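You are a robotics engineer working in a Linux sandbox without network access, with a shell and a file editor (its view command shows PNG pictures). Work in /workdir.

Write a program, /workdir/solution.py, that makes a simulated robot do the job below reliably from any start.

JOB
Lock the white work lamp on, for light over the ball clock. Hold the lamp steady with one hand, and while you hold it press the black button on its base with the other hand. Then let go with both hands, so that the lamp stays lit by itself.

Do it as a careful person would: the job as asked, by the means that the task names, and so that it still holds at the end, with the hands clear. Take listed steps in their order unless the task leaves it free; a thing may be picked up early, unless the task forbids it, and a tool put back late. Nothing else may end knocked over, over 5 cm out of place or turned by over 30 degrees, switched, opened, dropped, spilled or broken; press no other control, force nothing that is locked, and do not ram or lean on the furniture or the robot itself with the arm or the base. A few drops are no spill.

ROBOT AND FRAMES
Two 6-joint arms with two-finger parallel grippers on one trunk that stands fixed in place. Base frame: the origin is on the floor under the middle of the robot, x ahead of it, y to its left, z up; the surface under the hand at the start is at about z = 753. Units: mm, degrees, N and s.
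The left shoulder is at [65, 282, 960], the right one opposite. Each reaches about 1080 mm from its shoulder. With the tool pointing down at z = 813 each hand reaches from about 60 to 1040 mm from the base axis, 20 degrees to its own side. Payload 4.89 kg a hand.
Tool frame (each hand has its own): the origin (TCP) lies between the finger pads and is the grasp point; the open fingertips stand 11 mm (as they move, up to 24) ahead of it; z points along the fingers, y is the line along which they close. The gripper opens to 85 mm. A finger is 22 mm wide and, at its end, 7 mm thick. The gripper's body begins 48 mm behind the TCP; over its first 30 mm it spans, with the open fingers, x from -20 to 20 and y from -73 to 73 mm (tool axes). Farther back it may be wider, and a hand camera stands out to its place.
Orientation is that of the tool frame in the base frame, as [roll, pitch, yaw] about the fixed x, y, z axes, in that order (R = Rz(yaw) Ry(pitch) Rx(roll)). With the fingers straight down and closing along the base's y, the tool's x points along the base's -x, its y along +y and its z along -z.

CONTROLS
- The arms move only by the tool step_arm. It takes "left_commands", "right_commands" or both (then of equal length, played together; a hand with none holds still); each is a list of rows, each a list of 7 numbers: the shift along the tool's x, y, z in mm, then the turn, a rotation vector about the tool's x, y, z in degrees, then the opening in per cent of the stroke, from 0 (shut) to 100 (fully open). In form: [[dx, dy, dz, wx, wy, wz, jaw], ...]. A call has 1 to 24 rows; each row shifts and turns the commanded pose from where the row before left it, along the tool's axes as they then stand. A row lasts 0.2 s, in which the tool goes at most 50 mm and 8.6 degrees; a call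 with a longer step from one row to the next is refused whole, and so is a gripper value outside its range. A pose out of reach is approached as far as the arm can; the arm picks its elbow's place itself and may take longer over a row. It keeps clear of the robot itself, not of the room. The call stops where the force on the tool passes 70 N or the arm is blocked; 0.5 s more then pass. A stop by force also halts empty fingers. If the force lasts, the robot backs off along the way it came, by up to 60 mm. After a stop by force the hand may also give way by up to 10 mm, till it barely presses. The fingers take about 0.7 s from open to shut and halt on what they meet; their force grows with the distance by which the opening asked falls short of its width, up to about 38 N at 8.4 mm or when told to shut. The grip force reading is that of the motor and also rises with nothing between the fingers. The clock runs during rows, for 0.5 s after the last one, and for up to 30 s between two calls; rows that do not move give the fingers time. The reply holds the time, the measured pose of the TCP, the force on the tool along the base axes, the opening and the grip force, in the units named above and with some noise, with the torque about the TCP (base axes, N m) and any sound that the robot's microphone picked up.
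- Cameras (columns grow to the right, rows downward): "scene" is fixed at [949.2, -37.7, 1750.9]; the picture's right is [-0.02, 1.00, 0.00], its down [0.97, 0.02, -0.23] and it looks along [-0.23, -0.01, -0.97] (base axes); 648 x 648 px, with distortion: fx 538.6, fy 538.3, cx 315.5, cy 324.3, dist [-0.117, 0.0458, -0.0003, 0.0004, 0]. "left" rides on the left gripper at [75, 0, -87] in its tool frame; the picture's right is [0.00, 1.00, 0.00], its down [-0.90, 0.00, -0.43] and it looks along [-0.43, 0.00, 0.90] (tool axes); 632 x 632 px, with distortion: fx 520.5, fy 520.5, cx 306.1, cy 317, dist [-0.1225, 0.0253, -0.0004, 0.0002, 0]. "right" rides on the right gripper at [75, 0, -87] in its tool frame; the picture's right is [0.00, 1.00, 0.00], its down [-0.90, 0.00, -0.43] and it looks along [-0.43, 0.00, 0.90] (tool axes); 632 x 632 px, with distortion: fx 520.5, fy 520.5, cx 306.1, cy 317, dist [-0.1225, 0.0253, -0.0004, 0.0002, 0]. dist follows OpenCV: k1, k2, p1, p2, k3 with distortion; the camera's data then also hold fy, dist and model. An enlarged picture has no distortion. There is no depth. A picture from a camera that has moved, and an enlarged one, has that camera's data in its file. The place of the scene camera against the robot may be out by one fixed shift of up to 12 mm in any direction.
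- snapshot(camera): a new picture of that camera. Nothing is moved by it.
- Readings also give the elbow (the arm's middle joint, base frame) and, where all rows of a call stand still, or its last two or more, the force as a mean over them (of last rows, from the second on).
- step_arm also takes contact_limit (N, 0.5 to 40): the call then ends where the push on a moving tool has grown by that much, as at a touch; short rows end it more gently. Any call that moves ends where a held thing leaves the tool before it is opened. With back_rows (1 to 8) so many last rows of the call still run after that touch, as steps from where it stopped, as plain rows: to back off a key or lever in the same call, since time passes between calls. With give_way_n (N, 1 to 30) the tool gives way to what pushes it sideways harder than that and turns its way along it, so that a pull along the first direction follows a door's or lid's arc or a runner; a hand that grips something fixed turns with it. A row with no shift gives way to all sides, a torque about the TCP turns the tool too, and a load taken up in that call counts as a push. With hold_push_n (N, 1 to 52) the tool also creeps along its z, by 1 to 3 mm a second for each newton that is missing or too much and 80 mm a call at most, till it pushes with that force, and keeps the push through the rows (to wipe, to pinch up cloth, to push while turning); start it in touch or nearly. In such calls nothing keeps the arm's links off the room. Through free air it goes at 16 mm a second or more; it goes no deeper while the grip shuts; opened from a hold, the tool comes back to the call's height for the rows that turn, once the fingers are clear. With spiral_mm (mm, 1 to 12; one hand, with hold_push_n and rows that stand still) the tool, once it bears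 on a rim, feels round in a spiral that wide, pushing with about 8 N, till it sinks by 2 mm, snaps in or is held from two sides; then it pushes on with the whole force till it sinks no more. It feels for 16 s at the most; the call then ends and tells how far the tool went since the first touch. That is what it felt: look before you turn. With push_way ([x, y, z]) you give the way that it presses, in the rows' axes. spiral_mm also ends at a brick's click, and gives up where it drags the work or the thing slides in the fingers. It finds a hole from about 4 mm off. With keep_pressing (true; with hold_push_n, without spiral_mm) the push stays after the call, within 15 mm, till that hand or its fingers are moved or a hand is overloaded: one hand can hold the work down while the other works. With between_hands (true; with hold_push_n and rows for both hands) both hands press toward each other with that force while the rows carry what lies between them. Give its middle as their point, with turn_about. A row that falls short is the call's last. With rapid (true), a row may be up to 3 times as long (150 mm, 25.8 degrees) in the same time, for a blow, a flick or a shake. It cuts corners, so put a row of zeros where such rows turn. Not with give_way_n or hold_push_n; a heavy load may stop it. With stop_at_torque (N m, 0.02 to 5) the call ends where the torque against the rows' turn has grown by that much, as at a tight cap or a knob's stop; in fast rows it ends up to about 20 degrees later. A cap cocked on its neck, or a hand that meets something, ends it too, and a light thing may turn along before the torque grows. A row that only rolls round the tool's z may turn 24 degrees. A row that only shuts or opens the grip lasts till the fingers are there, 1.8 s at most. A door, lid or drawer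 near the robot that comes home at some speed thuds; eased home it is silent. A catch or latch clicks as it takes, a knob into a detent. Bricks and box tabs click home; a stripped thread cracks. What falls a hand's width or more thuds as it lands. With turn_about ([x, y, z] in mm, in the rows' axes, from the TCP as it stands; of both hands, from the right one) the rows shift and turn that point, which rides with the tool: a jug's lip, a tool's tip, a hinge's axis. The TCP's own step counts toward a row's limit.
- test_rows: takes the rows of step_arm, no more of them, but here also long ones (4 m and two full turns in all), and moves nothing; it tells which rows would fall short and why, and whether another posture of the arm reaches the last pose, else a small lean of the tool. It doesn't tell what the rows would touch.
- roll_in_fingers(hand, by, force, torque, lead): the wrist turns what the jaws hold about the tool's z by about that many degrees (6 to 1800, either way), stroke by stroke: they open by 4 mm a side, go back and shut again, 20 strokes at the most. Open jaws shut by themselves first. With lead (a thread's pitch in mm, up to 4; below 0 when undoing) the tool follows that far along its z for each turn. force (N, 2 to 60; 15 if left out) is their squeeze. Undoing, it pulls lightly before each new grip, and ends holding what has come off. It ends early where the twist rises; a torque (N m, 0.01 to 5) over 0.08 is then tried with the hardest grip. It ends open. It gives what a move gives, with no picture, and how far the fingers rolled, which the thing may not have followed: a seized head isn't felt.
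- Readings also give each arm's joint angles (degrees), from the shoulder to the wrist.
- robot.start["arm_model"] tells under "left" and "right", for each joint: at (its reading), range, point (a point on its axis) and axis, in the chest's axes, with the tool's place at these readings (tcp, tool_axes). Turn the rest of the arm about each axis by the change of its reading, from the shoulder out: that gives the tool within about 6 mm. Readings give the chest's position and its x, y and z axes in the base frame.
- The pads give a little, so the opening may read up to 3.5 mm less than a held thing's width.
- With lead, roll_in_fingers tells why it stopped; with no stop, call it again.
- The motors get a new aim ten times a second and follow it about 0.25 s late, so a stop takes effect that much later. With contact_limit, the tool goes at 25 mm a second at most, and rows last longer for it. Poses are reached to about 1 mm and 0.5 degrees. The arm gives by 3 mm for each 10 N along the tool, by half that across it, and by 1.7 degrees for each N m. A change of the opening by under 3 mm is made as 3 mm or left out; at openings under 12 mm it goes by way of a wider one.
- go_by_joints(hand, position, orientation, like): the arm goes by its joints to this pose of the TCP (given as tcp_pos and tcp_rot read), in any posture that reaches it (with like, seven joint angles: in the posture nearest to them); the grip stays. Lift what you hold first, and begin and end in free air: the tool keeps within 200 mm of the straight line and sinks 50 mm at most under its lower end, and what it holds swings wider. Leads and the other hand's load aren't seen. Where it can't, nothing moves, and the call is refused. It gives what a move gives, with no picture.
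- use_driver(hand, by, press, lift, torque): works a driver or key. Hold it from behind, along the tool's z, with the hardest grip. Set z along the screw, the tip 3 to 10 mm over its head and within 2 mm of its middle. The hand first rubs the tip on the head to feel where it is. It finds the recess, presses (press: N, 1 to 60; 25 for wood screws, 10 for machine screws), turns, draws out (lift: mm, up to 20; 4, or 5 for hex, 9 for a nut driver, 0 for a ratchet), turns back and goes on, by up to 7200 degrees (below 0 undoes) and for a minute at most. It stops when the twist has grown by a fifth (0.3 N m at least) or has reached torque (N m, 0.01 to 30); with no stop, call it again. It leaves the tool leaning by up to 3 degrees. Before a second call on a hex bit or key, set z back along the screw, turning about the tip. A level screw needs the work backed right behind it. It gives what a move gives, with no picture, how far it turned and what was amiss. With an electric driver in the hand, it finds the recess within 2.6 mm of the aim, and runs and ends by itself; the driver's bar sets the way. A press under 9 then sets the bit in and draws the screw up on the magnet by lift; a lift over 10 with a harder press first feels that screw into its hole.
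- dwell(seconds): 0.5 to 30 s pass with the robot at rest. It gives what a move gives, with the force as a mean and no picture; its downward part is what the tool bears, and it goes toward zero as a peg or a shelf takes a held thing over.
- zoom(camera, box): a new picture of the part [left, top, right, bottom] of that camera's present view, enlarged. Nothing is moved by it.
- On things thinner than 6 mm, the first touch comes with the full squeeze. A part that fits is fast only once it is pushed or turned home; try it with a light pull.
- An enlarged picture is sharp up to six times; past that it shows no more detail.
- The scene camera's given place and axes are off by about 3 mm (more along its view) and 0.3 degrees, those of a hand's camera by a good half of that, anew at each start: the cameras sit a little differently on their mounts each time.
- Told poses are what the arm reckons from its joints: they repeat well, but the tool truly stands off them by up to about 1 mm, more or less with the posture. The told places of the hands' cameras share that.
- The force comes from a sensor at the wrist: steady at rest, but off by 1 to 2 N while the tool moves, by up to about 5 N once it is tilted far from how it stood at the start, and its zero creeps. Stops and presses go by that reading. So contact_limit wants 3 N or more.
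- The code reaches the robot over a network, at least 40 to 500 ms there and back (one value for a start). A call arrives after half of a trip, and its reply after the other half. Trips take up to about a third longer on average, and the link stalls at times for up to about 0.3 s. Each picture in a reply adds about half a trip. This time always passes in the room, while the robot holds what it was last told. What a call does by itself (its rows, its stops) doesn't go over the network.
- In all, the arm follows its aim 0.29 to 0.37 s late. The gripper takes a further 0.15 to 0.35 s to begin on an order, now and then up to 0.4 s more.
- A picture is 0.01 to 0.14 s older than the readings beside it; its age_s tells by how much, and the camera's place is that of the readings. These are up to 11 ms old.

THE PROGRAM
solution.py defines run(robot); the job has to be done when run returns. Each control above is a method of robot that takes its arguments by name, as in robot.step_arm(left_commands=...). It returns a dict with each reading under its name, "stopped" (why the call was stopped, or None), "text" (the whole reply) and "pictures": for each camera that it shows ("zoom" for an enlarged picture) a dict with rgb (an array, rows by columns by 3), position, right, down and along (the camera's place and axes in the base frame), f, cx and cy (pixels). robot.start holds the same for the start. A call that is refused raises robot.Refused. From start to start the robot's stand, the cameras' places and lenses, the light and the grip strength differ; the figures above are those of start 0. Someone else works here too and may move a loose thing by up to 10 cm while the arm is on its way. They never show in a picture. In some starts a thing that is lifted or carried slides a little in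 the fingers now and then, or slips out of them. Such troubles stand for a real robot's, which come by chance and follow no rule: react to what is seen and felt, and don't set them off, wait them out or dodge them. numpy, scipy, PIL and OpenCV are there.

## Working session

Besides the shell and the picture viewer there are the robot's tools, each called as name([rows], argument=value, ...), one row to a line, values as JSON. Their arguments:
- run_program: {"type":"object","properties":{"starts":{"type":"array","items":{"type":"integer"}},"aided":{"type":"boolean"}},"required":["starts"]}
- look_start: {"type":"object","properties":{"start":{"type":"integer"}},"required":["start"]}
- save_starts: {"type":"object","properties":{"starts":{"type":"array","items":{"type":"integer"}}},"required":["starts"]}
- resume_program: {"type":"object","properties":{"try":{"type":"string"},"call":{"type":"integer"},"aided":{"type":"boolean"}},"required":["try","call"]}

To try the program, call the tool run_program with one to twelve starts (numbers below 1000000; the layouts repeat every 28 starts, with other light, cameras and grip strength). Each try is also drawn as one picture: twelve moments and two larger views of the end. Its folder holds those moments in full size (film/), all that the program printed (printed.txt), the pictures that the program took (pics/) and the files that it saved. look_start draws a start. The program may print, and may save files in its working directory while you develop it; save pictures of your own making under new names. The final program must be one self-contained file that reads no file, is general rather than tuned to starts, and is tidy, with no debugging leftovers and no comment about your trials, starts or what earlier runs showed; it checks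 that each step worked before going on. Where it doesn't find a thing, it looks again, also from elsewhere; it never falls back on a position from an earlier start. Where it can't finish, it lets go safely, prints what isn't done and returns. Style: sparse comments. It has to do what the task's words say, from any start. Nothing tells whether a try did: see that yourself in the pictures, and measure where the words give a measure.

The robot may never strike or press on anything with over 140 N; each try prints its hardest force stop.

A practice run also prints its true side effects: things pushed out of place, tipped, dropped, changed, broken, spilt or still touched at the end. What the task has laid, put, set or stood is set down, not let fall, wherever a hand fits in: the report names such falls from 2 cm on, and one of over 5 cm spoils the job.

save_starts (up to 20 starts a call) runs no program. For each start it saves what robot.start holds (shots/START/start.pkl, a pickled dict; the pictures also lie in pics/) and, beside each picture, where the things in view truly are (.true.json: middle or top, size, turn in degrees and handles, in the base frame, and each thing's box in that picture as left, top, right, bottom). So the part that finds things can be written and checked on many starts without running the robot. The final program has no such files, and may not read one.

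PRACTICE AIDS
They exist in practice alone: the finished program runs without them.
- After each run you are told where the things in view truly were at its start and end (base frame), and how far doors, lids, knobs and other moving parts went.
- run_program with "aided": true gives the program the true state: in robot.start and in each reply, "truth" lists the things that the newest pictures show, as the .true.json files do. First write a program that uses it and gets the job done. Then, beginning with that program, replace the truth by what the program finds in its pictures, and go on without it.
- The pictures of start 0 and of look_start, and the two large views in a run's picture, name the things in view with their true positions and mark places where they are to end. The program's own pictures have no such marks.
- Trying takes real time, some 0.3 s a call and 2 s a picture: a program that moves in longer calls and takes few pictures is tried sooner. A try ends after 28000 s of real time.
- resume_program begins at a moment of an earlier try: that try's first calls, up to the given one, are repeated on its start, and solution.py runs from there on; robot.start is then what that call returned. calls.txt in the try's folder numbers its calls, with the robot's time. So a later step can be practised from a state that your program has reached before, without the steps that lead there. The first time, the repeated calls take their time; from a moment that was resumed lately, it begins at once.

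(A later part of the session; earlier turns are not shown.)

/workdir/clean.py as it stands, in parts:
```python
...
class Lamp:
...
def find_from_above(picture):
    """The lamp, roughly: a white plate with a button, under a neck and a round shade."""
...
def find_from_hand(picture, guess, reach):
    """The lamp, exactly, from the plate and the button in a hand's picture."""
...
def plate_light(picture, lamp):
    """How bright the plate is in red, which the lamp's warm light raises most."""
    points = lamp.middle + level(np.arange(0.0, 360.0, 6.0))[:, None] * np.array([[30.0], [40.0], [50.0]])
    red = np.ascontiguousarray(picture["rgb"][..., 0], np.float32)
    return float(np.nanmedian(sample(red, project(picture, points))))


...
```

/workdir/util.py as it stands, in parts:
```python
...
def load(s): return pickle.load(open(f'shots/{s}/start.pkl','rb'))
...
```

run_program(starts=[101,102,103,104,105,106,107,108,109,110,111,112])

```text
start 101: the program ran to its end; ended at 87 s after 40 calls; force stops 0; side effects: none; picture: runs/010_start101/film.png
truly, at the start (base frame, mm): work lamp middle [870.0, 9.0, 955.0], turned -90.0 degrees; work lamp button middle [923.0, -27.0, 790.0], slid to -0.0 (shut 0.0, open 2.0); soldering station switch middle [700.0, -411.0, 818.0], turned to -9.0 degrees (shut -9.0, open 9.0); top right parts cabinet drawer middle [815.0, 564.0, 968.0], slid to 0.0 (shut 0.0, open 125.0); soldering iron middle [690.0, -265.0, 787.0], turned 0.0 degrees; temperature dial middle [698.0, -395.0, 779.0], turned to -70.0 degrees (shut -70.0, open 70.0); soldering iron cord middle [589.0, -386.0, 760.0]; blue cleaning cloth middle [823.0, 617.0, 1021.0], its own corners [[750.0, 696.0, 1021.0], [746.0, 549.0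, 1021.0], [893.0, 541.0, 1021.0], [897.0, 688.0, 1021.0]], 100% lying open; soldering station middle [765.0, -375.0, 797.0], turned -90.0 degrees; second right parts cabinet drawer middle [815.0, 564.0, 895.0], slid to 0.0 (shut 0.0, open 125.0); iron rest middle [700.0, -265.0, 775.0], turned -90.0 degrees; charger's sprung contact middle [715.0, -452.0, 784.0], slid to -0.0 (shut 0.0, open 3.0); ping pong ball middle [770.0, 400.0, 751.0], turned -80.0 degrees; green carrier board middle [595.0, -155.0, 757.0], turned -86.0 degrees; blue dish middle [665.0, 400.0, 731.0], turned -90.0 degrees; brass wool pot middle [715.0, -185.0, 763.0], turned -90.0 degrees
truly, at the end (base frame, mm): work lamp middle [870.0, 9.0, 955.0], turned -90.0 degrees; work lamp button middle [923.0, -27.0, 790.0], slid to -0.0 (shut 0.0, open 2.0); soldering station switch middle [700.0, -411.0, 818.0], turned to -9.0 degrees (shut -9.0, open 9.0); top right parts cabinet drawer middle [815.0, 564.0, 968.0], slid to 0.0 (shut 0.0, open 125.0); soldering iron middle [690.0, -265.0, 787.0], turned 0.0 degrees; temperature dial middle [698.0, -395.0, 779.0], turned to -70.0 degrees (shut -70.0, open 70.0); soldering iron cord middle [589.0, -386.0, 760.0]; blue cleaning cloth middle [823.0, 617.0, 1021.0], its own corners [[750.0, 696.0, 1021.0], [746.0, 549.0, 1021.0], [893.0, 541.0, 1021.0], [897.0, 688.0, 1021.0]], 100% lying open; soldering station middle [765.0, -375.0, 797.0], turned -90.0 degrees; iron rest middle [700.0, -265.0, 775.0], turned -90.0 degrees; charger's sprung contact middle [715.0, -452.0, 784.0], slid to -0.0 (shut 0.0, open 3.0); ping pong ball middle [770.0, 400.0, 751.0], turned -80.0 degrees; green carrier board middle [595.0, -155.0, 757.0], turned -86.0 degrees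; blue dish middle [665.0, 400.0, 731.0], turned -90.0 degrees; brass wool pot middle [715.0, -185.0, 763.0], turned -90.0 degrees; white jumper wire middle [755.0, 187.0, 756.0]
truly, parts that move: work lamp button slides from 0 (shut) to 2 (open) mm: -0 at the start, -0 to 2 on the way, -0 at the end; soldering station switch turns from -9 (shut) to 9 (open) degrees: -9 at the start, -9 to -9 on the way, -9 at the end; top right parts cabinet drawer slides from 0 (shut) to 125 (open) mm: 0 at the start, 0 to 0 on the way, 0 at the end; temperature dial turns from -70 (shut) to 70 (open) degrees: -70 at the start, -70 to -70 on the way, -70 at the end; second right parts cabinet drawer slides from 0 (shut) to 125 (open) mm: 0 at the start, 0 to 0 on the way, 0 at the end; charger's sprung contact slides from 0 (shut) to 3 (open) mm: -0 at the start, -0 to -0 on the way, -0 at the end; hour button slides from 0 (shut) to 1 (open) mm: -0 at the start, -0 to -0 on the way, -0 at the end; minute button slides from 0 (shut) to 1 (open) mm: -0 at the start, -0 to -0 on the way, -0 at the end
The lamp stays lit by itself.
Both hands are clear.

start 102: the program ran to its end; ended at 75 s after 38 calls; force stops 0; side effects: none; picture: runs/010_start102/film.png
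truly, at the start (base frame, mm): work lamp middle [920.0, 9.0, 955.0], turned -90.0 degrees; work lamp button middle [973.0, -27.0, 790.0], slid to -0.0 (shut 0.0, open 2.0); soldering station switch middle [750.0, -411.0, 818.0], turned to -9.0 degrees (shut -9.0, open 9.0); soldering iron middle [740.0, -265.0, 787.0], turned 0.0 degrees; temperature dial middle [748.0, -395.0, 779.0], turned to -70.0 degrees (shut -70.0, open 70.0); soldering station middle [815.0, -375.0, 797.0], turned -90.0 degrees; soldering iron cord middle [639.0, -386.0, 760.0]; iron rest middle [750.0, -265.0, 775.0], turned -90.0 degrees; charger's sprung contact middle [765.0, -452.0, 784.0], slid to -0.0 (shut 0.0, open 3.0); brass wool pot middle [765.0, -185.0, 763.0], turned -90.0 degrees; green carrier board middle [645.0, -155.0, 757.0], turned -86.0 degrees; bare copper lead middle [705.0, -130.0, 754.0], turned -70.0 degrees; cell charger middle [790.0, -475.0, 770.0], turned -90.0 degrees; clock mains adapter middle [963.0, -232.0, 841.0], turned -90.0 degrees; soldering station plug middle [968.0, -364.0, 841.0], turned -90.0 degrees; clock socket switch middle [975.0, -298.0, 842.0], turned to 9.0 degrees (shut -9.0, open 9.0)
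truly, at the end (base frame, mm): work lamp middle [920.0, 9.0, 955.0], turned -90.0 degrees; work lamp button middle [973.0, -27.0, 790.0], slid to -0.0 (shut 0.0, open 2.0); soldering station switch middle [750.0, -411.0, 818.0], turned to -9.0 degrees (shut -9.0, open 9.0); soldering iron middle [740.0, -265.0, 787.0], turned 0.0 degrees; temperature dial middle [748.0, -395.0, 779.0], turned to -70.0 degrees (shut -70.0, open 70.0); soldering station middle [815.0, -375.0, 797.0], turned -90.0 degrees; soldering iron cord middle [639.0, -386.0, 760.0]; iron rest middle [750.0, -265.0, 775.0], turned -90.0 degrees; charger's sprung contact middle [765.0, -452.0, 784.0], slid to -0.0 (shut 0.0, open 3.0); brass wool pot middle [765.0, -185.0, 763.0], turned -90.0 degrees; green carrier board middle [645.0, -155.0, 757.0], turned -86.0 degrees; bare copper lead middle [705.0, -130.0, 754.0], turned -70.0 degrees; cell charger middle [790.0, -475.0, 770.0], turned -90.0 degrees; soldering station plug middle [968.0, -364.0, 841.0], turned -90.0 degrees; clock mains adapter middle [963.0, -232.0, 841.0], turned -90.0 degrees; clock socket switch middle [975.0, -298.0, 842.0], turned to 9.0 degrees (shut -9.0, open 9.0)
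truly, parts that move: work lamp button slides from 0 (shut) to 2 (open) mm: -0 at the start, -0 to 2 on the way, -0 at the end; soldering station switch turns from -9 (shut) to 9 (open) degrees: -9 at the start, -9 to -9 on the way, -9 at the end; temperature dial turns from -70 (shut) to 70 (open) degrees: -70 at the start, -70 to -70 on the way, -70 at the end; charger's sprung contact slides from 0 (shut) to 3 (open) mm: -0 at the start, -0 to -0 on the way, -0 at the end; clock socket switch turns from -9 (shut) to 9 (open) degrees: 9 at the start, 9 to 9 on the way, 9 at the end; hour button slides from 0 (shut) to 1 (open) mm: -0 at the start, -0 to -0 on the way, -0 at the end; minute button slides from 0 (shut) to 1 (open) mm: -0 at the start, -0 to -0 on the way, -0 at the end
The lamp stays lit by itself.
Both hands are clear.

start 103: the program ran to its end; ended at 77 s after 38 calls; force stops 0; side effects: none; picture: runs/010_start103/film.png
truly, at the start (base frame, mm): work lamp middle [870.0, 9.0, 955.0], turned -90.0 degrees; work lamp button middle [923.0, -27.0, 790.0], slid to -0.0 (shut 0.0, open 2.0); soldering iron middle [690.0, -265.0, 787.0], turned 0.0 degrees; green carrier board middle [595.0, -155.0, 757.0], turned -86.0 degrees; bare copper lead middle [655.0, -130.0, 754.0], turned -70.0 degrees; iron rest middle [700.0, -265.0, 775.0], turned -90.0 degrees; brass wool pot middle [715.0, -185.0, 763.0], turned -90.0 degrees; soldering iron cord middle [589.0, -386.0, 760.0]; soldering station switch middle [700.0, -411.0, 818.0], turned to -9.0 degrees (shut -9.0, open 9.0); white jumper wire middle [755.0, 187.0, 756.0]; temperature dial middle [698.0, -395.0, 779.0], turned to -70.0 degrees (shut -70.0, open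 70.0); blue jumper wire middle [752.0, 191.0, 753.0]; yellow jumper wire middle [751.0, 194.0, 749.0]; teal jumper wire middle [764.0, 197.0, 755.0]; sleeve offcut middle [672.0, -40.0, 757.0], turned -98.0 degrees; offcut tin middle [685.0, -45.0, 761.0], turned -84.0 degrees
truly, at the end (base frame, mm): work lamp middle [870.0, 9.0, 955.0], turned -90.0 degrees; work lamp button middle [923.0, -27.0, 790.0], slid to -0.0 (shut 0.0, open 2.0); soldering iron middle [690.0, -265.0, 787.0], turned 0.0 degrees; green carrier board middle [595.0, -155.0, 757.0], turned -86.0 degrees; bare copper lead middle [655.0, -130.0, 754.0], turned -70.0 degrees; iron rest middle [700.0, -265.0, 775.0], turned -90.0 degrees; brass wool pot middle [715.0, -185.0, 763.0], turned -90.0 degrees; soldering iron cord middle [589.0, -386.0, 760.0]; soldering station switch middle [700.0, -411.0, 818.0], turned to -9.0 degrees (shut -9.0, open 9.0); temperature dial middle [698.0, -395.0, 779.0], turned to -70.0 degrees (shut -70.0, open 70.0); white jumper wire middle [755.0, 187.0, 756.0]; blue jumper wire middle [752.0, 191.0, 753.0]; yellow jumper wire middle [751.0, 194.0, 749.0]; teal jumper wire middle [764.0, 197.0, 755.0]; sleeve offcut middle [672.0, -40.0, 757.0], turned -98.0 degrees; offcut tin middle [685.0, -45.0, 761.0], turned -84.0 degrees
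truly, parts that move: work lamp button slides from 0 (shut) to 2 (open) mm: -0 at the start, -0 to 2 on the way, -0 at the end; soldering station switch turns from -9 (shut) to 9 (open) degrees: -9 at the start, -9 to -9 on the way, -9 at the end; temperature dial turns from -70 (shut) to 70 (open) degrees: -70 at the start, -70 to -70 on the way, -70 at the end; hour button slides from 0 (shut) to 1 (open) mm: -0 at the start, -0 to -0 on the way, -0 at the end; minute button slides from 0 (shut) to 1 (open) mm: -0 at the start, -0 to -0 on the way, -0 at the end
The lamp stays lit by itself.
Both hands are clear.

start 104: the program ran to its end; ended at 91 s after 38 calls; force stops 0; side effects: none; picture: runs/010_start104/film.png
truly, at the start (base frame, mm): work lamp middle [920.0, 9.0, 955.0], turned -90.0 degrees; work lamp button middle [973.0, -27.0, 790.0], slid to -0.0 (shut 0.0, open 2.0); tester contact slider middle [597.0, 478.0, 745.0], slid to -0.0 (shut 0.0, open 12.0); soldering iron middle [740.0, -265.0, 787.0], turned 0.0 degrees; blue dish middle [715.0, 400.0, 731.0], turned -90.0 degrees; green carrier board middle [645.0, -155.0, 757.0], turned -86.0 degrees; cell tester middle [615.0, 510.0, 733.0], turned -90.0 degrees; white jumper wire middle [805.0, 187.0, 756.0]; blue jumper wire middle [802.0, 191.0, 753.0]; yellow jumper wire middle [801.0, 194.0, 749.0]; soldering iron cord middle [639.0, -386.0, 760.0]; teal jumper wire middle [814.0, 197.0, 755.0]; soldering station switch middle [750.0, -411.0, 818.0], turned to -9.0 degrees (shut -9.0, open 9.0); bare copper lead middle [705.0, -130.0, 754.0], turned -70.0 degrees; ping pong ball middle [820.0, 400.0, 751.0], turned -80.0 degrees; iron rest middle [750.0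, -265.0, 775.0], turned -90.0 degrees
truly, at the end (base frame, mm): work lamp middle [920.0, 9.0, 955.0], turned -90.0 degrees; work lamp button middle [973.0, -27.0, 790.0], slid to -0.0 (shut 0.0, open 2.0); tester contact slider middle [597.0, 478.0, 745.0], slid to -0.0 (shut 0.0, open 12.0); soldering iron middle [740.0, -265.0, 787.0], turned 0.0 degrees; blue dish middle [715.0, 400.0, 731.0], turned -90.0 degrees; green carrier board middle [645.0, -155.0, 757.0], turned -86.0 degrees; cell tester middle [615.0, 510.0, 733.0], turned -90.0 degrees; white jumper wire middle [805.0, 187.0, 756.0]; blue jumper wire middle [802.0, 191.0, 753.0]; yellow jumper wire middle [801.0, 194.0, 749.0]; soldering iron cord middle [639.0, -386.0, 760.0]; teal jumper wire middle [814.0, 197.0, 755.0]; bare copper lead middle [705.0, -130.0, 754.0], turned -70.0 degrees; soldering station switch middle [750.0, -411.0, 818.0], turned to -9.0 degrees (shut -9.0, open 9.0); ping pong ball middle [820.0, 400.0, 751.0], turned -80.0 degrees; iron rest middle [750.0, -265.0, 775.0], turned -90.0 degrees
truly, parts that move: work lamp button slides from 0 (shut) to 2 (open) mm: -0 at the start, -0 to 2 on the way, -0 at the end; tester contact slider slides from 0 (shut) to 12 (open) mm: -0 at the start, -0 to -0 on the way, -0 at the end; soldering station switch turns from -9 (shut) to 9 (open) degrees: -9 at the start, -9 to -9 on the way, -9 at the end; hour button slides from 0 (shut) to 1 (open) mm: -0 at the start, -0 to -0 on the way, -0 at the end; minute button slides from 0 (shut) to 1 (open) mm: -0 at the start, -0 to -0 on the way, -0 at the end
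The lamp stays lit by itself.
Both hands are clear.

start 105: the program ran to its end; ended at 87 s after 40 calls; force stops 0; side effects: none; picture: runs/010_start105/film.png
truly, at the start (base frame, mm): work lamp middle [870.0, 9.0, 955.0], turned -90.0 degrees; work lamp button middle [923.0, -27.0, 790.0], slid to -0.0 (shut 0.0, open 2.0); soldering station switch middle [700.0, -411.0, 818.0], turned to -9.0 degrees (shut -9.0, open 9.0); soldering station middle [765.0, -375.0, 797.0], turned -90.0 degrees; soldering iron middle [690.0, -265.0, 787.0], turned 0.0 degrees; white jumper wire middle [755.0, 187.0, 756.0]; teal jumper wire middle [764.0, 197.0, 755.0]; ping pong ball middle [770.0, 400.0, 751.0], turned -80.0 degrees; blue jumper wire middle [752.0, 191.0, 753.0]; yellow jumper wire middle [751.0, 194.0, 749.0]; blue dish middle [665.0, 400.0, 731.0], turned -90.0 degrees; ping pong ball middle [815.0, 258.0, 755.0], turned -104.0 degrees; temperature dial middle [698.0, -395.0, 779.0], turned to -70.0 degrees (shut -70.0, open 70.0); white jumper wire middle [846.0, 234.0, 776.0]; purple jumper wire middle [847.0, 230.0, 775.0]; ping pong ball middle [803.0, 208.0, 755.0], turned -104.0 degrees
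truly, at the end (base frame, mm): work lamp middle [870.0, 9.0, 955.0], turned -90.0 degrees; work lamp button middle [923.0, -27.0, 790.0], slid to -0.0 (shut 0.0, open 2.0); soldering station switch middle [700.0, -411.0, 818.0], turned to -9.0 degrees (shut -9.0, open 9.0); soldering station middle [765.0, -375.0, 797.0], turned -90.0 degrees; soldering iron middle [690.0, -265.0, 787.0], turned 0.0 degrees; ping pong ball middle [770.0, 400.0, 751.0], turned -80.0 degrees; white jumper wire middle [755.0, 187.0, 756.0]; teal jumper wire middle [764.0, 197.0, 755.0]; blue jumper wire middle [752.0, 191.0, 753.0]; yellow jumper wire middle [751.0, 194.0, 749.0]; blue dish middle [665.0, 400.0, 731.0], turned -90.0 degrees; ping pong ball middle [815.0, 258.0, 755.0], turned -104.0 degrees; temperature dial middle [698.0, -395.0, 779.0], turned to -70.0 degrees (shut -70.0, open 70.0); white jumper wire middle [846.0, 234.0, 776.0]; purple jumper wire middle [847.0, 230.0, 775.0]; ping pong ball middle [803.0, 208.0, 755.0], turned -104.0 degrees
truly, parts that move: work lamp button slides from 0 (shut) to 2 (open) mm: -0 at the start, -0 to 2 on the way, -0 at the end; soldering station switch turns from -9 (shut) to 9 (open) degrees: -9 at the start, -9 to -9 on the way, -9 at the end; temperature dial turns from -70 (shut) to 70 (open) degrees: -70 at the start, -70 to -70 on the way, -70 at the end; hour button slides from 0 (shut) to 1 (open) mm: -0 at the start, -0 to -0 on the way, -0 at the end; minute button slides from 0 (shut) to 1 (open) mm: -0 at the start, -0 to -0 on the way, -0 at the end
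The lamp stays lit by itself.
Both hands are clear.

start 106: the program ran to its end; ended at 78 s after 37 calls; force stops 0; side effects: none; picture: runs/010_start106/film.png
truly, at the start (base frame, mm): work lamp middle [920.0, 9.0, 955.0], turned -90.0 degrees; work lamp button middle [973.0, -27.0, 790.0], slid to -0.0 (shut 0.0, open 2.0); soldering iron middle [740.0, -265.0, 787.0], turned 0.0 degrees; soldering station switch middle [750.0, -411.0, 818.0], turned to -9.0 degrees (shut -9.0, open 9.0); iron rest middle [750.0, -265.0, 775.0], turned -90.0 degrees; brass wool pot middle [765.0, -185.0, 763.0], turned -90.0 degrees; green carrier board middle [645.0, -155.0, 757.0], turned -86.0 degrees; soldering station middle [815.0, -375.0, 797.0], turned -90.0 degrees; bare copper lead middle [705.0, -130.0, 754.0], turned -70.0 degrees; temperature dial middle [748.0, -395.0, 779.0], turned to -70.0 degrees (shut -70.0, open 70.0); soldering iron cord middle [639.0, -386.0, 760.0]; top right parts cabinet drawer middle [865.0, 564.0, 968.0], slid to 0.0 (shut 0.0, open 125.0); blue dish middle [715.0, 400.0, 731.0], turned -90.0 degrees; clock mains adapter middle [963.0, -232.0, 841.0], turned -90.0 degrees; tester contact slider middle [597.0, 478.0, 745.0], slid to -0.0 (shut 0.0, open 12.0); ping pong ball middle [820.0, 400.0, 751.0], turned -80.0 degrees
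truly, at the end (base frame, mm): work lamp middle [920.0, 9.0, 955.0], turned -90.0 degrees; work lamp button middle [973.0, -27.0, 790.0], slid to -0.0 (shut 0.0, open 2.0); soldering iron middle [740.0, -265.0, 787.0], turned 0.0 degrees; soldering station switch middle [750.0, -411.0, 818.0], turned to -9.0 degrees (shut -9.0, open 9.0); iron rest middle [750.0, -265.0, 775.0], turned -90.0 degrees; brass wool pot middle [765.0, -185.0, 763.0], turned -90.0 degrees; green carrier board middle [645.0, -155.0, 757.0], turned -86.0 degrees; soldering station middle [815.0, -375.0, 797.0], turned -90.0 degrees; bare copper lead middle [705.0, -130.0, 754.0], turned -70.0 degrees; temperature dial middle [748.0, -395.0, 779.0], turned to -70.0 degrees (shut -70.0, open 70.0); soldering iron cord middle [639.0, -386.0, 760.0]; blue dish middle [715.0, 400.0, 731.0], turned -90.0 degrees; top right parts cabinet drawer middle [865.0, 564.0, 968.0], slid to 0.0 (shut 0.0, open 125.0); clock mains adapter middle [963.0, -232.0, 841.0], turned -90.0 degrees; tester contact slider middle [597.0, 478.0, 745.0], slid to -0.0 (shut 0.0, open 12.0); ping pong ball middle [820.0, 400.0, 751.0], turned -80.0 degrees
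truly, parts that move: work lamp button slides from 0 (shut) to 2 (open) mm: -0 at the start, -0 to 2 on the way, -0 at the end; soldering station switch turns from -9 (shut) to 9 (open) degrees: -9 at the start, -9 to -9 on the way, -9 at the end; temperature dial turns from -70 (shut) to 70 (open) degrees: -70 at the start, -70 to -70 on the way, -70 at the end; top right parts cabinet drawer slides from 0 (shut) to 125 (open) mm: 0 at the start, 0 to 0 on the way, 0 at the end; tester contact slider slides from 0 (shut) to 12 (open) mm: -0 at the start, -0 to -0 on the way, -0 at the end; hour button slides from 0 (shut) to 1 (open) mm: -0 at the start, -0 to -0 on the way, -0 at the end; minute button slides from 0 (shut) to 1 (open) mm: -0 at the start, -0 to -0 on the way, -0 at the end; charger's sprung contact slides from 0 (shut) to 3 (open) mm: -0 at the start, -0 to -0 on the way, -0 at the end
The lamp stays lit by itself.
Both hands are clear.

start 107: the program ran to its end; ended at 78 s after 37 calls; force stops 0; side effects: none; picture: runs/010_start107/film.png
truly, at the start (base frame, mm): work lamp middle [870.0, 9.0, 955.0], turned -90.0 degrees; work lamp button middle [923.0, -27.0, 790.0], slid to -0.0 (shut 0.0, open 2.0); soldering iron middle [690.0, -265.0, 787.0], turned 0.0 degrees; soldering station switch middle [700.0, -411.0, 818.0], turned to -9.0 degrees (shut -9.0, open 9.0); soldering iron cord middle [589.0, -386.0, 760.0]; temperature dial middle [698.0, -395.0, 779.0], turned to -70.0 degrees (shut -70.0, open 70.0); iron rest middle [700.0, -265.0, 775.0], turned -90.0 degrees; soldering station middle [765.0, -375.0, 797.0], turned -90.0 degrees; green carrier board middle [595.0, -155.0, 757.0], turned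 -86.0 degrees; charger's sprung contact middle [715.0, -452.0, 784.0], slid to -0.0 (shut 0.0, open 3.0); brass wool pot middle [715.0, -185.0, 763.0], turned -90.0 degrees; bare copper lead middle [655.0, -130.0, 754.0], turned -70.0 degrees; cell charger middle [740.0, -475.0, 770.0], turned -90.0 degrees; clock mains adapter middle [913.0, -232.0, 841.0], turned -90.0 degrees; soldering station plug middle [918.0, -364.0, 841.0], turned -90.0 degrees; clock socket switch middle [925.0, -298.0, 842.0], turned to 9.0 degrees (shut -9.0, open 9.0)
truly, at the end (base frame, mm): work lamp middle [870.0, 9.0, 955.0], turned -90.0 degrees; work lamp button middle [923.0, -27.0, 790.0], slid to -0.0 (shut 0.0, open 2.0); soldering iron middle [690.0, -265.0, 787.0], turned 0.0 degrees; soldering station switch middle [700.0, -411.0, 818.0], turned to -9.0 degrees (shut -9.0, open 9.0); soldering iron cord middle [589.0, -386.0, 760.0]; temperature dial middle [698.0, -395.0, 779.0], turned to -70.0 degrees (shut -70.0, open 70.0); iron rest middle [700.0, -265.0, 775.0], turned -90.0 degrees; soldering station middle [765.0, -375.0, 797.0], turned -90.0 degrees; green carrier board middle [595.0, -155.0, 757.0], turned -86.0 degrees; charger's sprung contact middle [715.0, -452.0, 784.0], slid to -0.0 (shut 0.0, open 3.0); brass wool pot middle [715.0, -185.0, 763.0], turned -90.0 degrees; bare copper lead middle [655.0, -130.0, 754.0], turned -70.0 degrees; cell charger middle [740.0, -475.0, 770.0], turned -90.0 degrees; clock mains adapter middle [913.0, -232.0, 841.0], turned -90.0 degrees; soldering station plug middle [918.0, -364.0, 841.0], turned -90.0 degrees; clock socket switch middle [925.0, -298.0, 842.0], turned to 9.0 degrees (shut -9.0, open 9.0)
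truly, parts that move: work lamp button slides from 0 (shut) to 2 (open) mm: -0 at the start, -0 to 2 on the way, -0 at the end; soldering station switch turns from -9 (shut) to 9 (open) degrees: -9 at the start, -9 to -9 on the way, -9 at the end; temperature dial turns from -70 (shut) to 70 (open) degrees: -70 at the start, -70 to -70 on the way, -70 at the end; charger's sprung contact slides from 0 (shut) to 3 (open) mm: -0 at the start, -0 to -0 on the way, -0 at the end; clock socket switch turns from -9 (shut) to 9 (open) degrees: 9 at the start, 9 to 9 on the way, 9 at the end; hour button slides from 0 (shut) to 1 (open) mm: -0 at the start, -0 to -0 on the way, -0 at the end; minute button slides from 0 (shut) to 1 (open) mm: -0 at the start, -0 to -0 on the way, -0 at the end
The lamp stays lit by itself.
Both hands are clear.

start 108: the program ran to its end; ended at 77 s after 38 calls; force stops 0; side effects: none; picture: runs/010_start108/film.png
truly, at the start (base frame, mm): work lamp middle [870.0, 9.0, 955.0], turned -90.0 degrees; work lamp button middle [923.0, -27.0, 790.0], slid to -0.0 (shut 0.0, open 2.0); soldering iron middle [690.0, -265.0, 787.0], turned 0.0 degrees; green carrier board middle [595.0, -155.0, 757.0], turned -86.0 degrees; soldering iron cord middle [589.0, -386.0, 760.0]; bare copper lead middle [655.0, -130.0, 754.0], turned -70.0 degrees; iron rest middle [700.0, -265.0, 775.0], turned -90.0 degrees; brass wool pot middle [715.0, -185.0, 763.0], turned -90.0 degrees; soldering station switch middle [700.0, -411.0, 818.0], turned to -9.0 degrees (shut -9.0, open 9.0); temperature dial middle [698.0, -395.0, 779.0], turned to -70.0 degrees (shut -70.0, open 70.0); sleeve offcut middle [672.0, -40.0, 757.0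], turned -98.0 degrees; offcut tin middle [685.0, -45.0, 761.0], turned -84.0 degrees; sleeve offcut middle [685.0, -45.0, 757.0], turned -84.0 degrees; sleeve offcut middle [698.0, -50.0, 757.0], turned -70.0 degrees; soldering station middle [765.0, -375.0, 797.0], turned -90.0 degrees; white jumper wire middle [755.0, 187.0, 756.0]
truly, at the end (base frame, mm): work lamp middle [870.0, 9.0, 955.0], turned -90.0 degrees; work lamp button middle [923.0, -27.0, 790.0], slid to -0.0 (shut 0.0, open 2.0); soldering iron middle [690.0, -265.0, 787.0], turned 0.0 degrees; green carrier board middle [595.0, -155.0, 757.0], turned -86.0 degrees; soldering iron cord middle [589.0, -386.0, 760.0]; bare copper lead middle [655.0, -130.0, 754.0], turned -70.0 degrees; iron rest middle [700.0, -265.0, 775.0], turned -90.0 degrees; brass wool pot middle [715.0, -185.0, 763.0], turned -90.0 degrees; soldering station switch middle [700.0, -411.0, 818.0], turned to -9.0 degrees (shut -9.0, open 9.0); temperature dial middle [698.0, -395.0, 779.0], turned to -70.0 degrees (shut -70.0, open 70.0); sleeve offcut middle [672.0, -40.0, 757.0], turned -98.0 degrees; offcut tin middle [685.0, -45.0, 761.0], turned -84.0 degrees; sleeve offcut middle [698.0, -50.0, 757.0], turned -70.0 degrees; soldering station middle [765.0, -375.0, 797.0], turned -90.0 degrees; white jumper wire middle [755.0, 187.0, 756.0]; clock cord middle [828.0, -114.0, 778.0]
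truly, parts that move: work lamp button slides from 0 (shut) to 2 (open) mm: -0 at the start, -0 to 2 on the way, -0 at the end; soldering station switch turns from -9 (shut) to 9 (open) degrees: -9 at the start, -9 to -9 on the way, -9 at the end; temperature dial turns from -70 (shut) to 70 (open) degrees: -70 at the start, -70 to -70 on the way, -70 at the end; hour button slides from 0 (shut) to 1 (open) mm: -0 at the start, -0 to -0 on the way, -0 at the end; minute button slides from 0 (shut) to 1 (open) mm: -0 at the start, -0 to -0 on the way, -0 at the end
The lamp stays lit by itself.
Both hands are clear.

start 109: the program ran to its end; ended at 83 s after 40 calls; force stops 0; side effects: none; picture: runs/010_start109/film.png
truly, at the start (base frame, mm): work lamp middle [870.0, 9.0, 955.0], turned -90.0 degrees; work lamp button middle [923.0, -27.0, 790.0], slid to -0.0 (shut 0.0, open 2.0); soldering iron middle [690.0, -265.0, 787.0], turned 0.0 degrees; green carrier board middle [595.0, -155.0, 757.0], turned -86.0 degrees; iron rest middle [700.0, -265.0, 775.0], turned -90.0 degrees; bare copper lead middle [655.0, -130.0, 754.0], turned -70.0 degrees; brass wool pot middle [715.0, -185.0, 763.0], turned -90.0 degrees; soldering station switch middle [700.0, -411.0, 818.0], turned to -9.0 degrees (shut -9.0, open 9.0); soldering iron cord middle [589.0, -386.0, 760.0]; temperature dial middle [698.0, -395.0, 779.0], turned to -70.0 degrees (shut -70.0, open 70.0); soldering station middle [765.0, -375.0, 797.0], turned -90.0 degrees; sleeve offcut middle [672.0, -40.0, 757.0], turned -98.0 degrees; offcut tin middle [685.0, -45.0, 761.0], turned -84.0 degrees; sleeve offcut middle [685.0, -45.0, 757.0], turned -84.0 degrees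; sleeve offcut middle [698.0, -50.0, 757.0], turned -70.0 degrees; charger's sprung contact middle [715.0, -452.0, 784.0], slid to -0.0 (shut 0.0, open 3.0)
truly, at the end (base frame, mm): work lamp middle [870.0, 9.0, 955.0], turned -90.0 degrees; work lamp button middle [924.0, -27.0, 790.0], slid to -0.0 (shut 0.0, open 2.0); soldering iron middle [690.0, -265.0, 787.0], turned 0.0 degrees; green carrier board middle [595.0, -155.0, 757.0], turned -86.0 degrees; iron rest middle [700.0, -265.0, 775.0], turned -90.0 degrees; bare copper lead middle [655.0, -130.0, 754.0], turned -70.0 degrees; brass wool pot middle [715.0, -185.0, 763.0], turned -90.0 degrees; soldering station switch middle [700.0, -411.0, 818.0], turned to -9.0 degrees (shut -9.0, open 9.0); soldering iron cord middle [589.0, -386.0, 760.0]; temperature dial middle [698.0, -395.0, 779.0], turned to -70.0 degrees (shut -70.0, open 70.0); soldering station middle [765.0, -375.0, 797.0], turned -90.0 degrees; sleeve offcut middle [672.0, -40.0, 757.0], turned -98.0 degrees; offcut tin middle [685.0, -45.0, 761.0], turned -84.0 degrees; sleeve offcut middle [685.0, -45.0, 757.0], turned -84.0 degrees; sleeve offcut middle [698.0, -50.0, 757.0], turned -70.0 degrees; charger's sprung contact middle [715.0, -452.0, 784.0], slid to -0.0 (shut 0.0, open 3.0)
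truly, parts that move: work lamp button slides from 0 (shut) to 2 (open) mm: -0 at the start, -0 to 2 on the way, -0 at the end; soldering station switch turns from -9 (shut) to 9 (open) degrees: -9 at the start, -9 to -9 on the way, -9 at the end; temperature dial turns from -70 (shut) to 70 (open) degrees: -70 at the start, -70 to -70 on the way, -70 at the end; charger's sprung contact slides from 0 (shut) to 3 (open) mm: -0 at the start, -0 to -0 on the way, -0 at the end; hour button slides from 0 (shut) to 1 (open) mm: -0 at the start, -0 to -0 on the way, -0 at the end; minute button slides from 0 (shut) to 1 (open) mm: -0 at the start, -0 to -0 on the way, -0 at the end
The lamp stays lit by itself.
Both hands are clear.

start 110: the program ran to its end; ended at 80 s after 36 calls; force stops 0; side effects: none; picture: runs/010_start110/film.png
truly, at the start (base frame, mm): work lamp middle [870.0, 9.0, 955.0], turned -90.0 degrees; work lamp button middle [923.0, -27.0, 790.0], slid to -0.0 (shut 0.0, open 2.0); soldering iron middle [690.0, -265.0, 787.0], turned 0.0 degrees; green carrier board middle [595.0, -155.0, 757.0], turned -86.0 degrees; soldering iron cord middle [589.0, -386.0, 760.0]; soldering station switch middle [700.0, -411.0, 818.0], turned to -9.0 degrees (shut -9.0, open 9.0); iron rest middle [700.0, -265.0, 775.0], turned -90.0 degrees; bare copper lead middle [655.0, -130.0, 754.0], turned -70.0 degrees; brass wool pot middle [715.0, -185.0, 763.0], turned -90.0 degrees; temperature dial middle [698.0, -395.0, 779.0], turned to -70.0 degrees (shut -70.0, open 70.0); soldering station middle [765.0, -375.0, 797.0], turned -90.0 degrees; sleeve offcut middle [672.0, -40.0, 757.0], turned -98.0 degrees; offcut tin middle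 [685.0, -45.0, 761.0], turned -84.0 degrees; sleeve offcut middle [685.0, -45.0, 757.0], turned -84.0 degrees; sleeve offcut middle [698.0, -50.0, 757.0], turned -70.0 degrees; cell charger middle [740.0, -475.0, 770.0], turned -90.0 degrees
truly, at the end (base frame, mm): work lamp middle [870.0, 9.0, 955.0], turned -90.0 degrees; work lamp button middle [923.0, -27.0, 790.0], slid to -0.0 (shut 0.0, open 2.0); soldering iron middle [690.0, -265.0, 787.0], turned 0.0 degrees; green carrier board middle [595.0, -155.0, 757.0], turned -86.0 degrees; soldering iron cord middle [589.0, -386.0, 760.0]; soldering station switch middle [700.0, -411.0, 818.0], turned to -9.0 degrees (shut -9.0, open 9.0); iron rest middle [700.0, -265.0, 775.0], turned -90.0 degrees; bare copper lead middle [655.0, -130.0, 754.0], turned -70.0 degrees; brass wool pot middle [715.0, -185.0, 763.0], turned -90.0 degrees; temperature dial middle [698.0, -395.0, 779.0], turned to -70.0 degrees (shut -70.0, open 70.0); soldering station middle [765.0, -375.0, 797.0], turned -90.0 degrees; charger's sprung contact middle [715.0, -452.0, 784.0], slid to -0.0 (shut 0.0, open 3.0); sleeve offcut middle [672.0, -40.0, 757.0], turned -98.0 degrees; offcut tin middle [685.0, -45.0, 761.0], turned -84.0 degrees; sleeve offcut middle [685.0, -45.0, 757.0], turned -84.0 degrees; sleeve offcut middle [698.0, -50.0, 757.0], turned -70.0 degrees
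truly, parts that move: work lamp button slides from 0 (shut) to 2 (open) mm: -0 at the start, -0 to 2 on the way, -0 at the end; soldering station switch turns from -9 (shut) to 9 (open) degrees: -9 at the start, -9 to -9 on the way, -9 at the end; temperature dial turns from -70 (shut) to 70 (open) degrees: -70 at the start, -70 to -70 on the way, -70 at the end; hour button slides from 0 (shut) to 1 (open) mm: -0 at the start, -0 to -0 on the way, -0 at the end; minute button slides from 0 (shut) to 1 (open) mm: -0 at the start, -0 to -0 on the way, -0 at the end; charger's sprung contact slides from 0 (shut) to 3 (open) mm: -0 at the start, -0 to -0 on the way, -0 at the end
The lamp stays lit by itself.
Both hands are clear.

start 111: the program ran to its end; ended at 82 s after 42 calls; force stops 0; side effects: none; picture: runs/010_start111/film.png
truly, at the start (base frame, mm): work lamp middle [870.0, 9.0, 955.0], turned -90.0 degrees; work lamp button middle [923.0, -27.0, 790.0], slid to -0.0 (shut 0.0, open 2.0); soldering iron middle [690.0, -265.0, 787.0], turned 0.0 degrees; green carrier board middle [595.0, -155.0, 757.0], turned -86.0 degrees; bare copper lead middle [655.0, -130.0, 754.0], turned -70.0 degrees; white jumper wire middle [755.0, 187.0, 756.0]; blue jumper wire middle [752.0, 191.0, 753.0]; yellow jumper wire middle [751.0, 194.0, 749.0]; teal jumper wire middle [764.0, 197.0, 755.0]; iron rest middle [700.0, -265.0, 775.0], turned -90.0 degrees; brass wool pot middle [715.0, -185.0, 763.0], turned -90.0 degrees; soldering iron cord middle [589.0, -386.0, 760.0]; soldering station switch middle [700.0, -411.0, 818.0], turned to -9.0 degrees (shut -9.0, open 9.0); yellow jumper wire middle [821.0, 125.0, 803.0]; teal jumper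 wire middle [828.0, 135.0, 802.0]; white jumper wire middle [822.0, 132.0, 797.0]
truly, at the end (base frame, mm): work lamp middle [870.0, 9.0, 955.0], turned -90.0 degrees; work lamp button middle [923.0, -27.0, 790.0], slid to -0.0 (shut 0.0, open 2.0); soldering iron middle [690.0, -265.0, 787.0], turned 0.0 degrees; green carrier board middle [595.0, -155.0, 757.0], turned -86.0 degrees; bare copper lead middle [655.0, -130.0, 754.0], turned -70.0 degrees; white jumper wire middle [755.0, 187.0, 756.0]; blue jumper wire middle [752.0, 191.0, 753.0]; yellow jumper wire middle [751.0, 194.0, 749.0]; teal jumper wire middle [764.0, 197.0, 755.0]; iron rest middle [700.0, -265.0, 775.0], turned -90.0 degrees; brass wool pot middle [715.0, -185.0, 763.0], turned -90.0 degrees; soldering iron cord middle [589.0, -386.0, 760.0]; soldering station switch middle [700.0, -411.0, 818.0], turned to -9.0 degrees (shut -9.0, open 9.0); yellow jumper wire middle [821.0, 125.0, 803.0]; teal jumper wire middle [828.0, 135.0, 802.0]; white jumper wire middle [822.0, 132.0, 797.0]
truly, parts that move: work lamp button slides from 0 (shut) to 2 (open) mm: -0 at the start, -0 to 2 on the way, -0 at the end; soldering station switch turns from -9 (shut) to 9 (open) degrees: -9 at the start, -9 to -9 on the way, -9 at the end; hour button slides from 0 (shut) to 1 (open) mm: -0 at the start, -0 to -0 on the way, -0 at the end; minute button slides from 0 (shut) to 1 (open) mm: -0 at the start, -0 to -0 on the way, -0 at the end; clock socket switch turns from -9 (shut) to 9 (open) degrees: 9 at the start, 9 to 9 on the way, 9 at the end
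The lamp stays lit by itself.
Both hands are clear.

start 112: the program ran to its end; ended at 82 s after 38 calls; force stops 0; side effects: none; picture: runs/010_start112/film.png
truly, at the start (base frame, mm): work lamp middle [820.0, 9.0, 955.0], turned -90.0 degrees; work lamp button middle [873.0, -27.0, 790.0], slid to -0.0 (shut 0.0, open 2.0); second right parts cabinet drawer middle [765.0, 564.0, 895.0], slid to 0.0 (shut 0.0, open 125.0); ping pong ball middle [720.0, 400.0, 751.0], turned -80.0 degrees; white jumper wire middle [796.0, 234.0, 776.0]; ping pong ball middle [765.0, 258.0, 755.0], turned -104.0 degrees; purple jumper wire middle [797.0, 231.0, 775.0]; soldering iron middle [640.0, -265.0, 787.0], turned 0.0 degrees; orange jumper wire middle [799.0, 234.0, 773.0]; teal jumper wire middle [714.0, 197.0, 755.0]; green jumper wire middle [798.0, 223.0, 772.0]; white jumper wire middle [705.0, 187.0, 756.0]; blue dish middle [615.0, 400.0, 731.0], turned -90.0 degrees; blue jumper wire middle [702.0, 191.0, 753.0]; yellow jumper wire middle [701.0, 194.0, 749.0]; ping pong ball middle [753.0, 208.0, 755.0], turned -104.0 degrees
truly, at the end (base frame, mm): work lamp middle [820.0, 9.0, 955.0], turned -90.0 degrees; work lamp button middle [874.0, -27.0, 790.0], slid to -0.0 (shut 0.0, open 2.0); ping pong ball middle [720.0, 400.0, 751.0], turned -80.0 degrees; white jumper wire middle [796.0, 234.0, 776.0]; ping pong ball middle [765.0, 258.0, 755.0], turned -104.0 degrees; purple jumper wire middle [797.0, 231.0, 775.0]; orange jumper wire middle [799.0, 234.0, 773.0]; soldering iron middle [640.0, -265.0, 787.0], turned 0.0 degrees; teal jumper wire middle [714.0, 197.0, 755.0]; green jumper wire middle [798.0, 223.0, 772.0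]; white jumper wire middle [705.0, 187.0, 756.0]; blue dish middle [615.0, 400.0, 731.0], turned -90.0 degrees; blue jumper wire middle [702.0, 191.0, 753.0]; yellow jumper wire middle [701.0, 194.0, 749.0]; ping pong ball middle [753.0, 208.0, 755.0], turned -104.0 degrees; black foam block middle [720.0, 400.0, 724.0], turned -80.0 degrees
truly, parts that move: work lamp button slides from 0 (shut) to 2 (open) mm: -0 at the start, -0 to 2 on the way, -0 at the end; second right parts cabinet drawer slides from 0 (shut) to 125 (open) mm: 0 at the start, 0 to 0 on the way, 0 at the end; hour button slides from 0 (shut) to 1 (open) mm: -0 at the start, -0 to -0 on the way, -0 at the end; minute button slides from 0 (shut) to 1 (open) mm: -0 at the start, -0 to -0 on the way, -0 at the end
The lamp stays lit by itself.
Both hands are clear.
```

```bash
cd /workdir && cat > verify.py <<'EOF'
import sys, glob, json, numpy as np, cv2
from PIL import Image, ImageDraw
import clean as So
runs = sorted(glob.glob(f'runs/{sys.argv[1]}_start*'))
tiles=[]
def pic(f):
    d=json.load(open(f[:-4]+'.json')); d['rgb']=np.array(Image.open(f).convert('RGB')); return d
for r in runs:
    fs=sorted(glob.glob(r+'/film/*.png'))
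    a,b=Image.open(fs[0]).convert('RGB'),Image.open(fs[-1]).convert('RGB')
    t=Image.new('RGB',(500,250)); t.paste(a.resize((250,250)),(0,0)); t.paste(b.resize((250,250)),(250,0))
    ImageDraw.Draw(t).text((4,236),r.split('_')[-1]+'  first | last',fill=(255,255,0)); tiles.append(t)
    sc=pic(r+'/pics/000_scene.png'); rough=So.find_from_above(sc)
    true=np.array([min((893,943,993),key=lambda x:abs(x-rough.middle[0])),9,783.])
    out=[]
    for f in sorted(glob.glob(r+'/pics/*_right.png'))[1:]:
        p=pic(f); l=So.find_from_hand(p,true,40)
        out.append(None if l is None else (l.middle-true,l.yaw,So.plate_light(p,l)))
    pr=out[4]
    print(r.split('_')[-1],'n',len(out),'rough',(rough.middle-true).round(0)[:2],'| button err',(So.Lamp(pr[0]+true,pr[1]).button-(true+[-20,-36,10])).round(1),'| light',[None if o is None else int(o[2]) for o in out])
W=3; M=Image.new('RGB',(W*506,((len(tiles)+W-1)//W)*254))
for i,t in enumerate(tiles): M.paste(t,((i%W)*506,(i//W)*254))
M.save(f'v/ends_{sys.argv[1]}.png')
EOF
python verify.py 010
```

```text
start101 n 7 rough [ 1. -7.] | button err [-1.  -0.9  2. ] | light [75, 80, 85, 81, 82, 229, 230]
start102 n 7 rough [ 5. -1.] | button err [-0.2 -0.9  1.7] | light [73, 92, 81, 89, 103, 254, 253]
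start103 n 7 rough [-3.  3.] | button err [-0.4  0.7  1.6] | light [81, 97, 93, 89, 115, 254, 254]
start104 n 7 rough [-3.  5.] | button err [ 0.3 -0.9  1.6] | light [76, 88, 86, 88, 103, 234, 240]
start105 n 7 rough [-7. -5.] | button err [-2.9  0.  -3.3] | light [83, 94, 95, 89, 103, 253, 254]
start106 n 7 rough [1. 3.] | button err [-0.7 -0.9  1.2] | light [77, 89, 83, 88, 99, 253, 232]
start107 n 7 rough [1. 1.] | button err [0.8 0.8 1.7] | light [73, 85, 87, 78, 86, 254, 228]
start108 n 7 rough [5. 1.] | button err [-0.2 -1.9  0.4] | light [82, 94, 101, 86, 100, 237, 238]
start109 n 7 rough [-3.  1.] | button err [ 2.2 -0.9  0.6] | light [75, 90, 84, 84, 96, 234, 243]
start110 n 7 rough [-5.  1.] | button err [-1.2  0.3  1.2] | light [70, 97, 95, 93, 109, 254, 254]
start111 n 7 rough [ 3. -1.] | button err [-0.9 -2.8  0.2] | light [72, 102, 91, 92, 103, 251, 254]
start112 n 7 rough [-1.  1.] | button err [-0.9 -1.4  0.4] | light [89, 101, 99, 94, 112, 252, 239]
```

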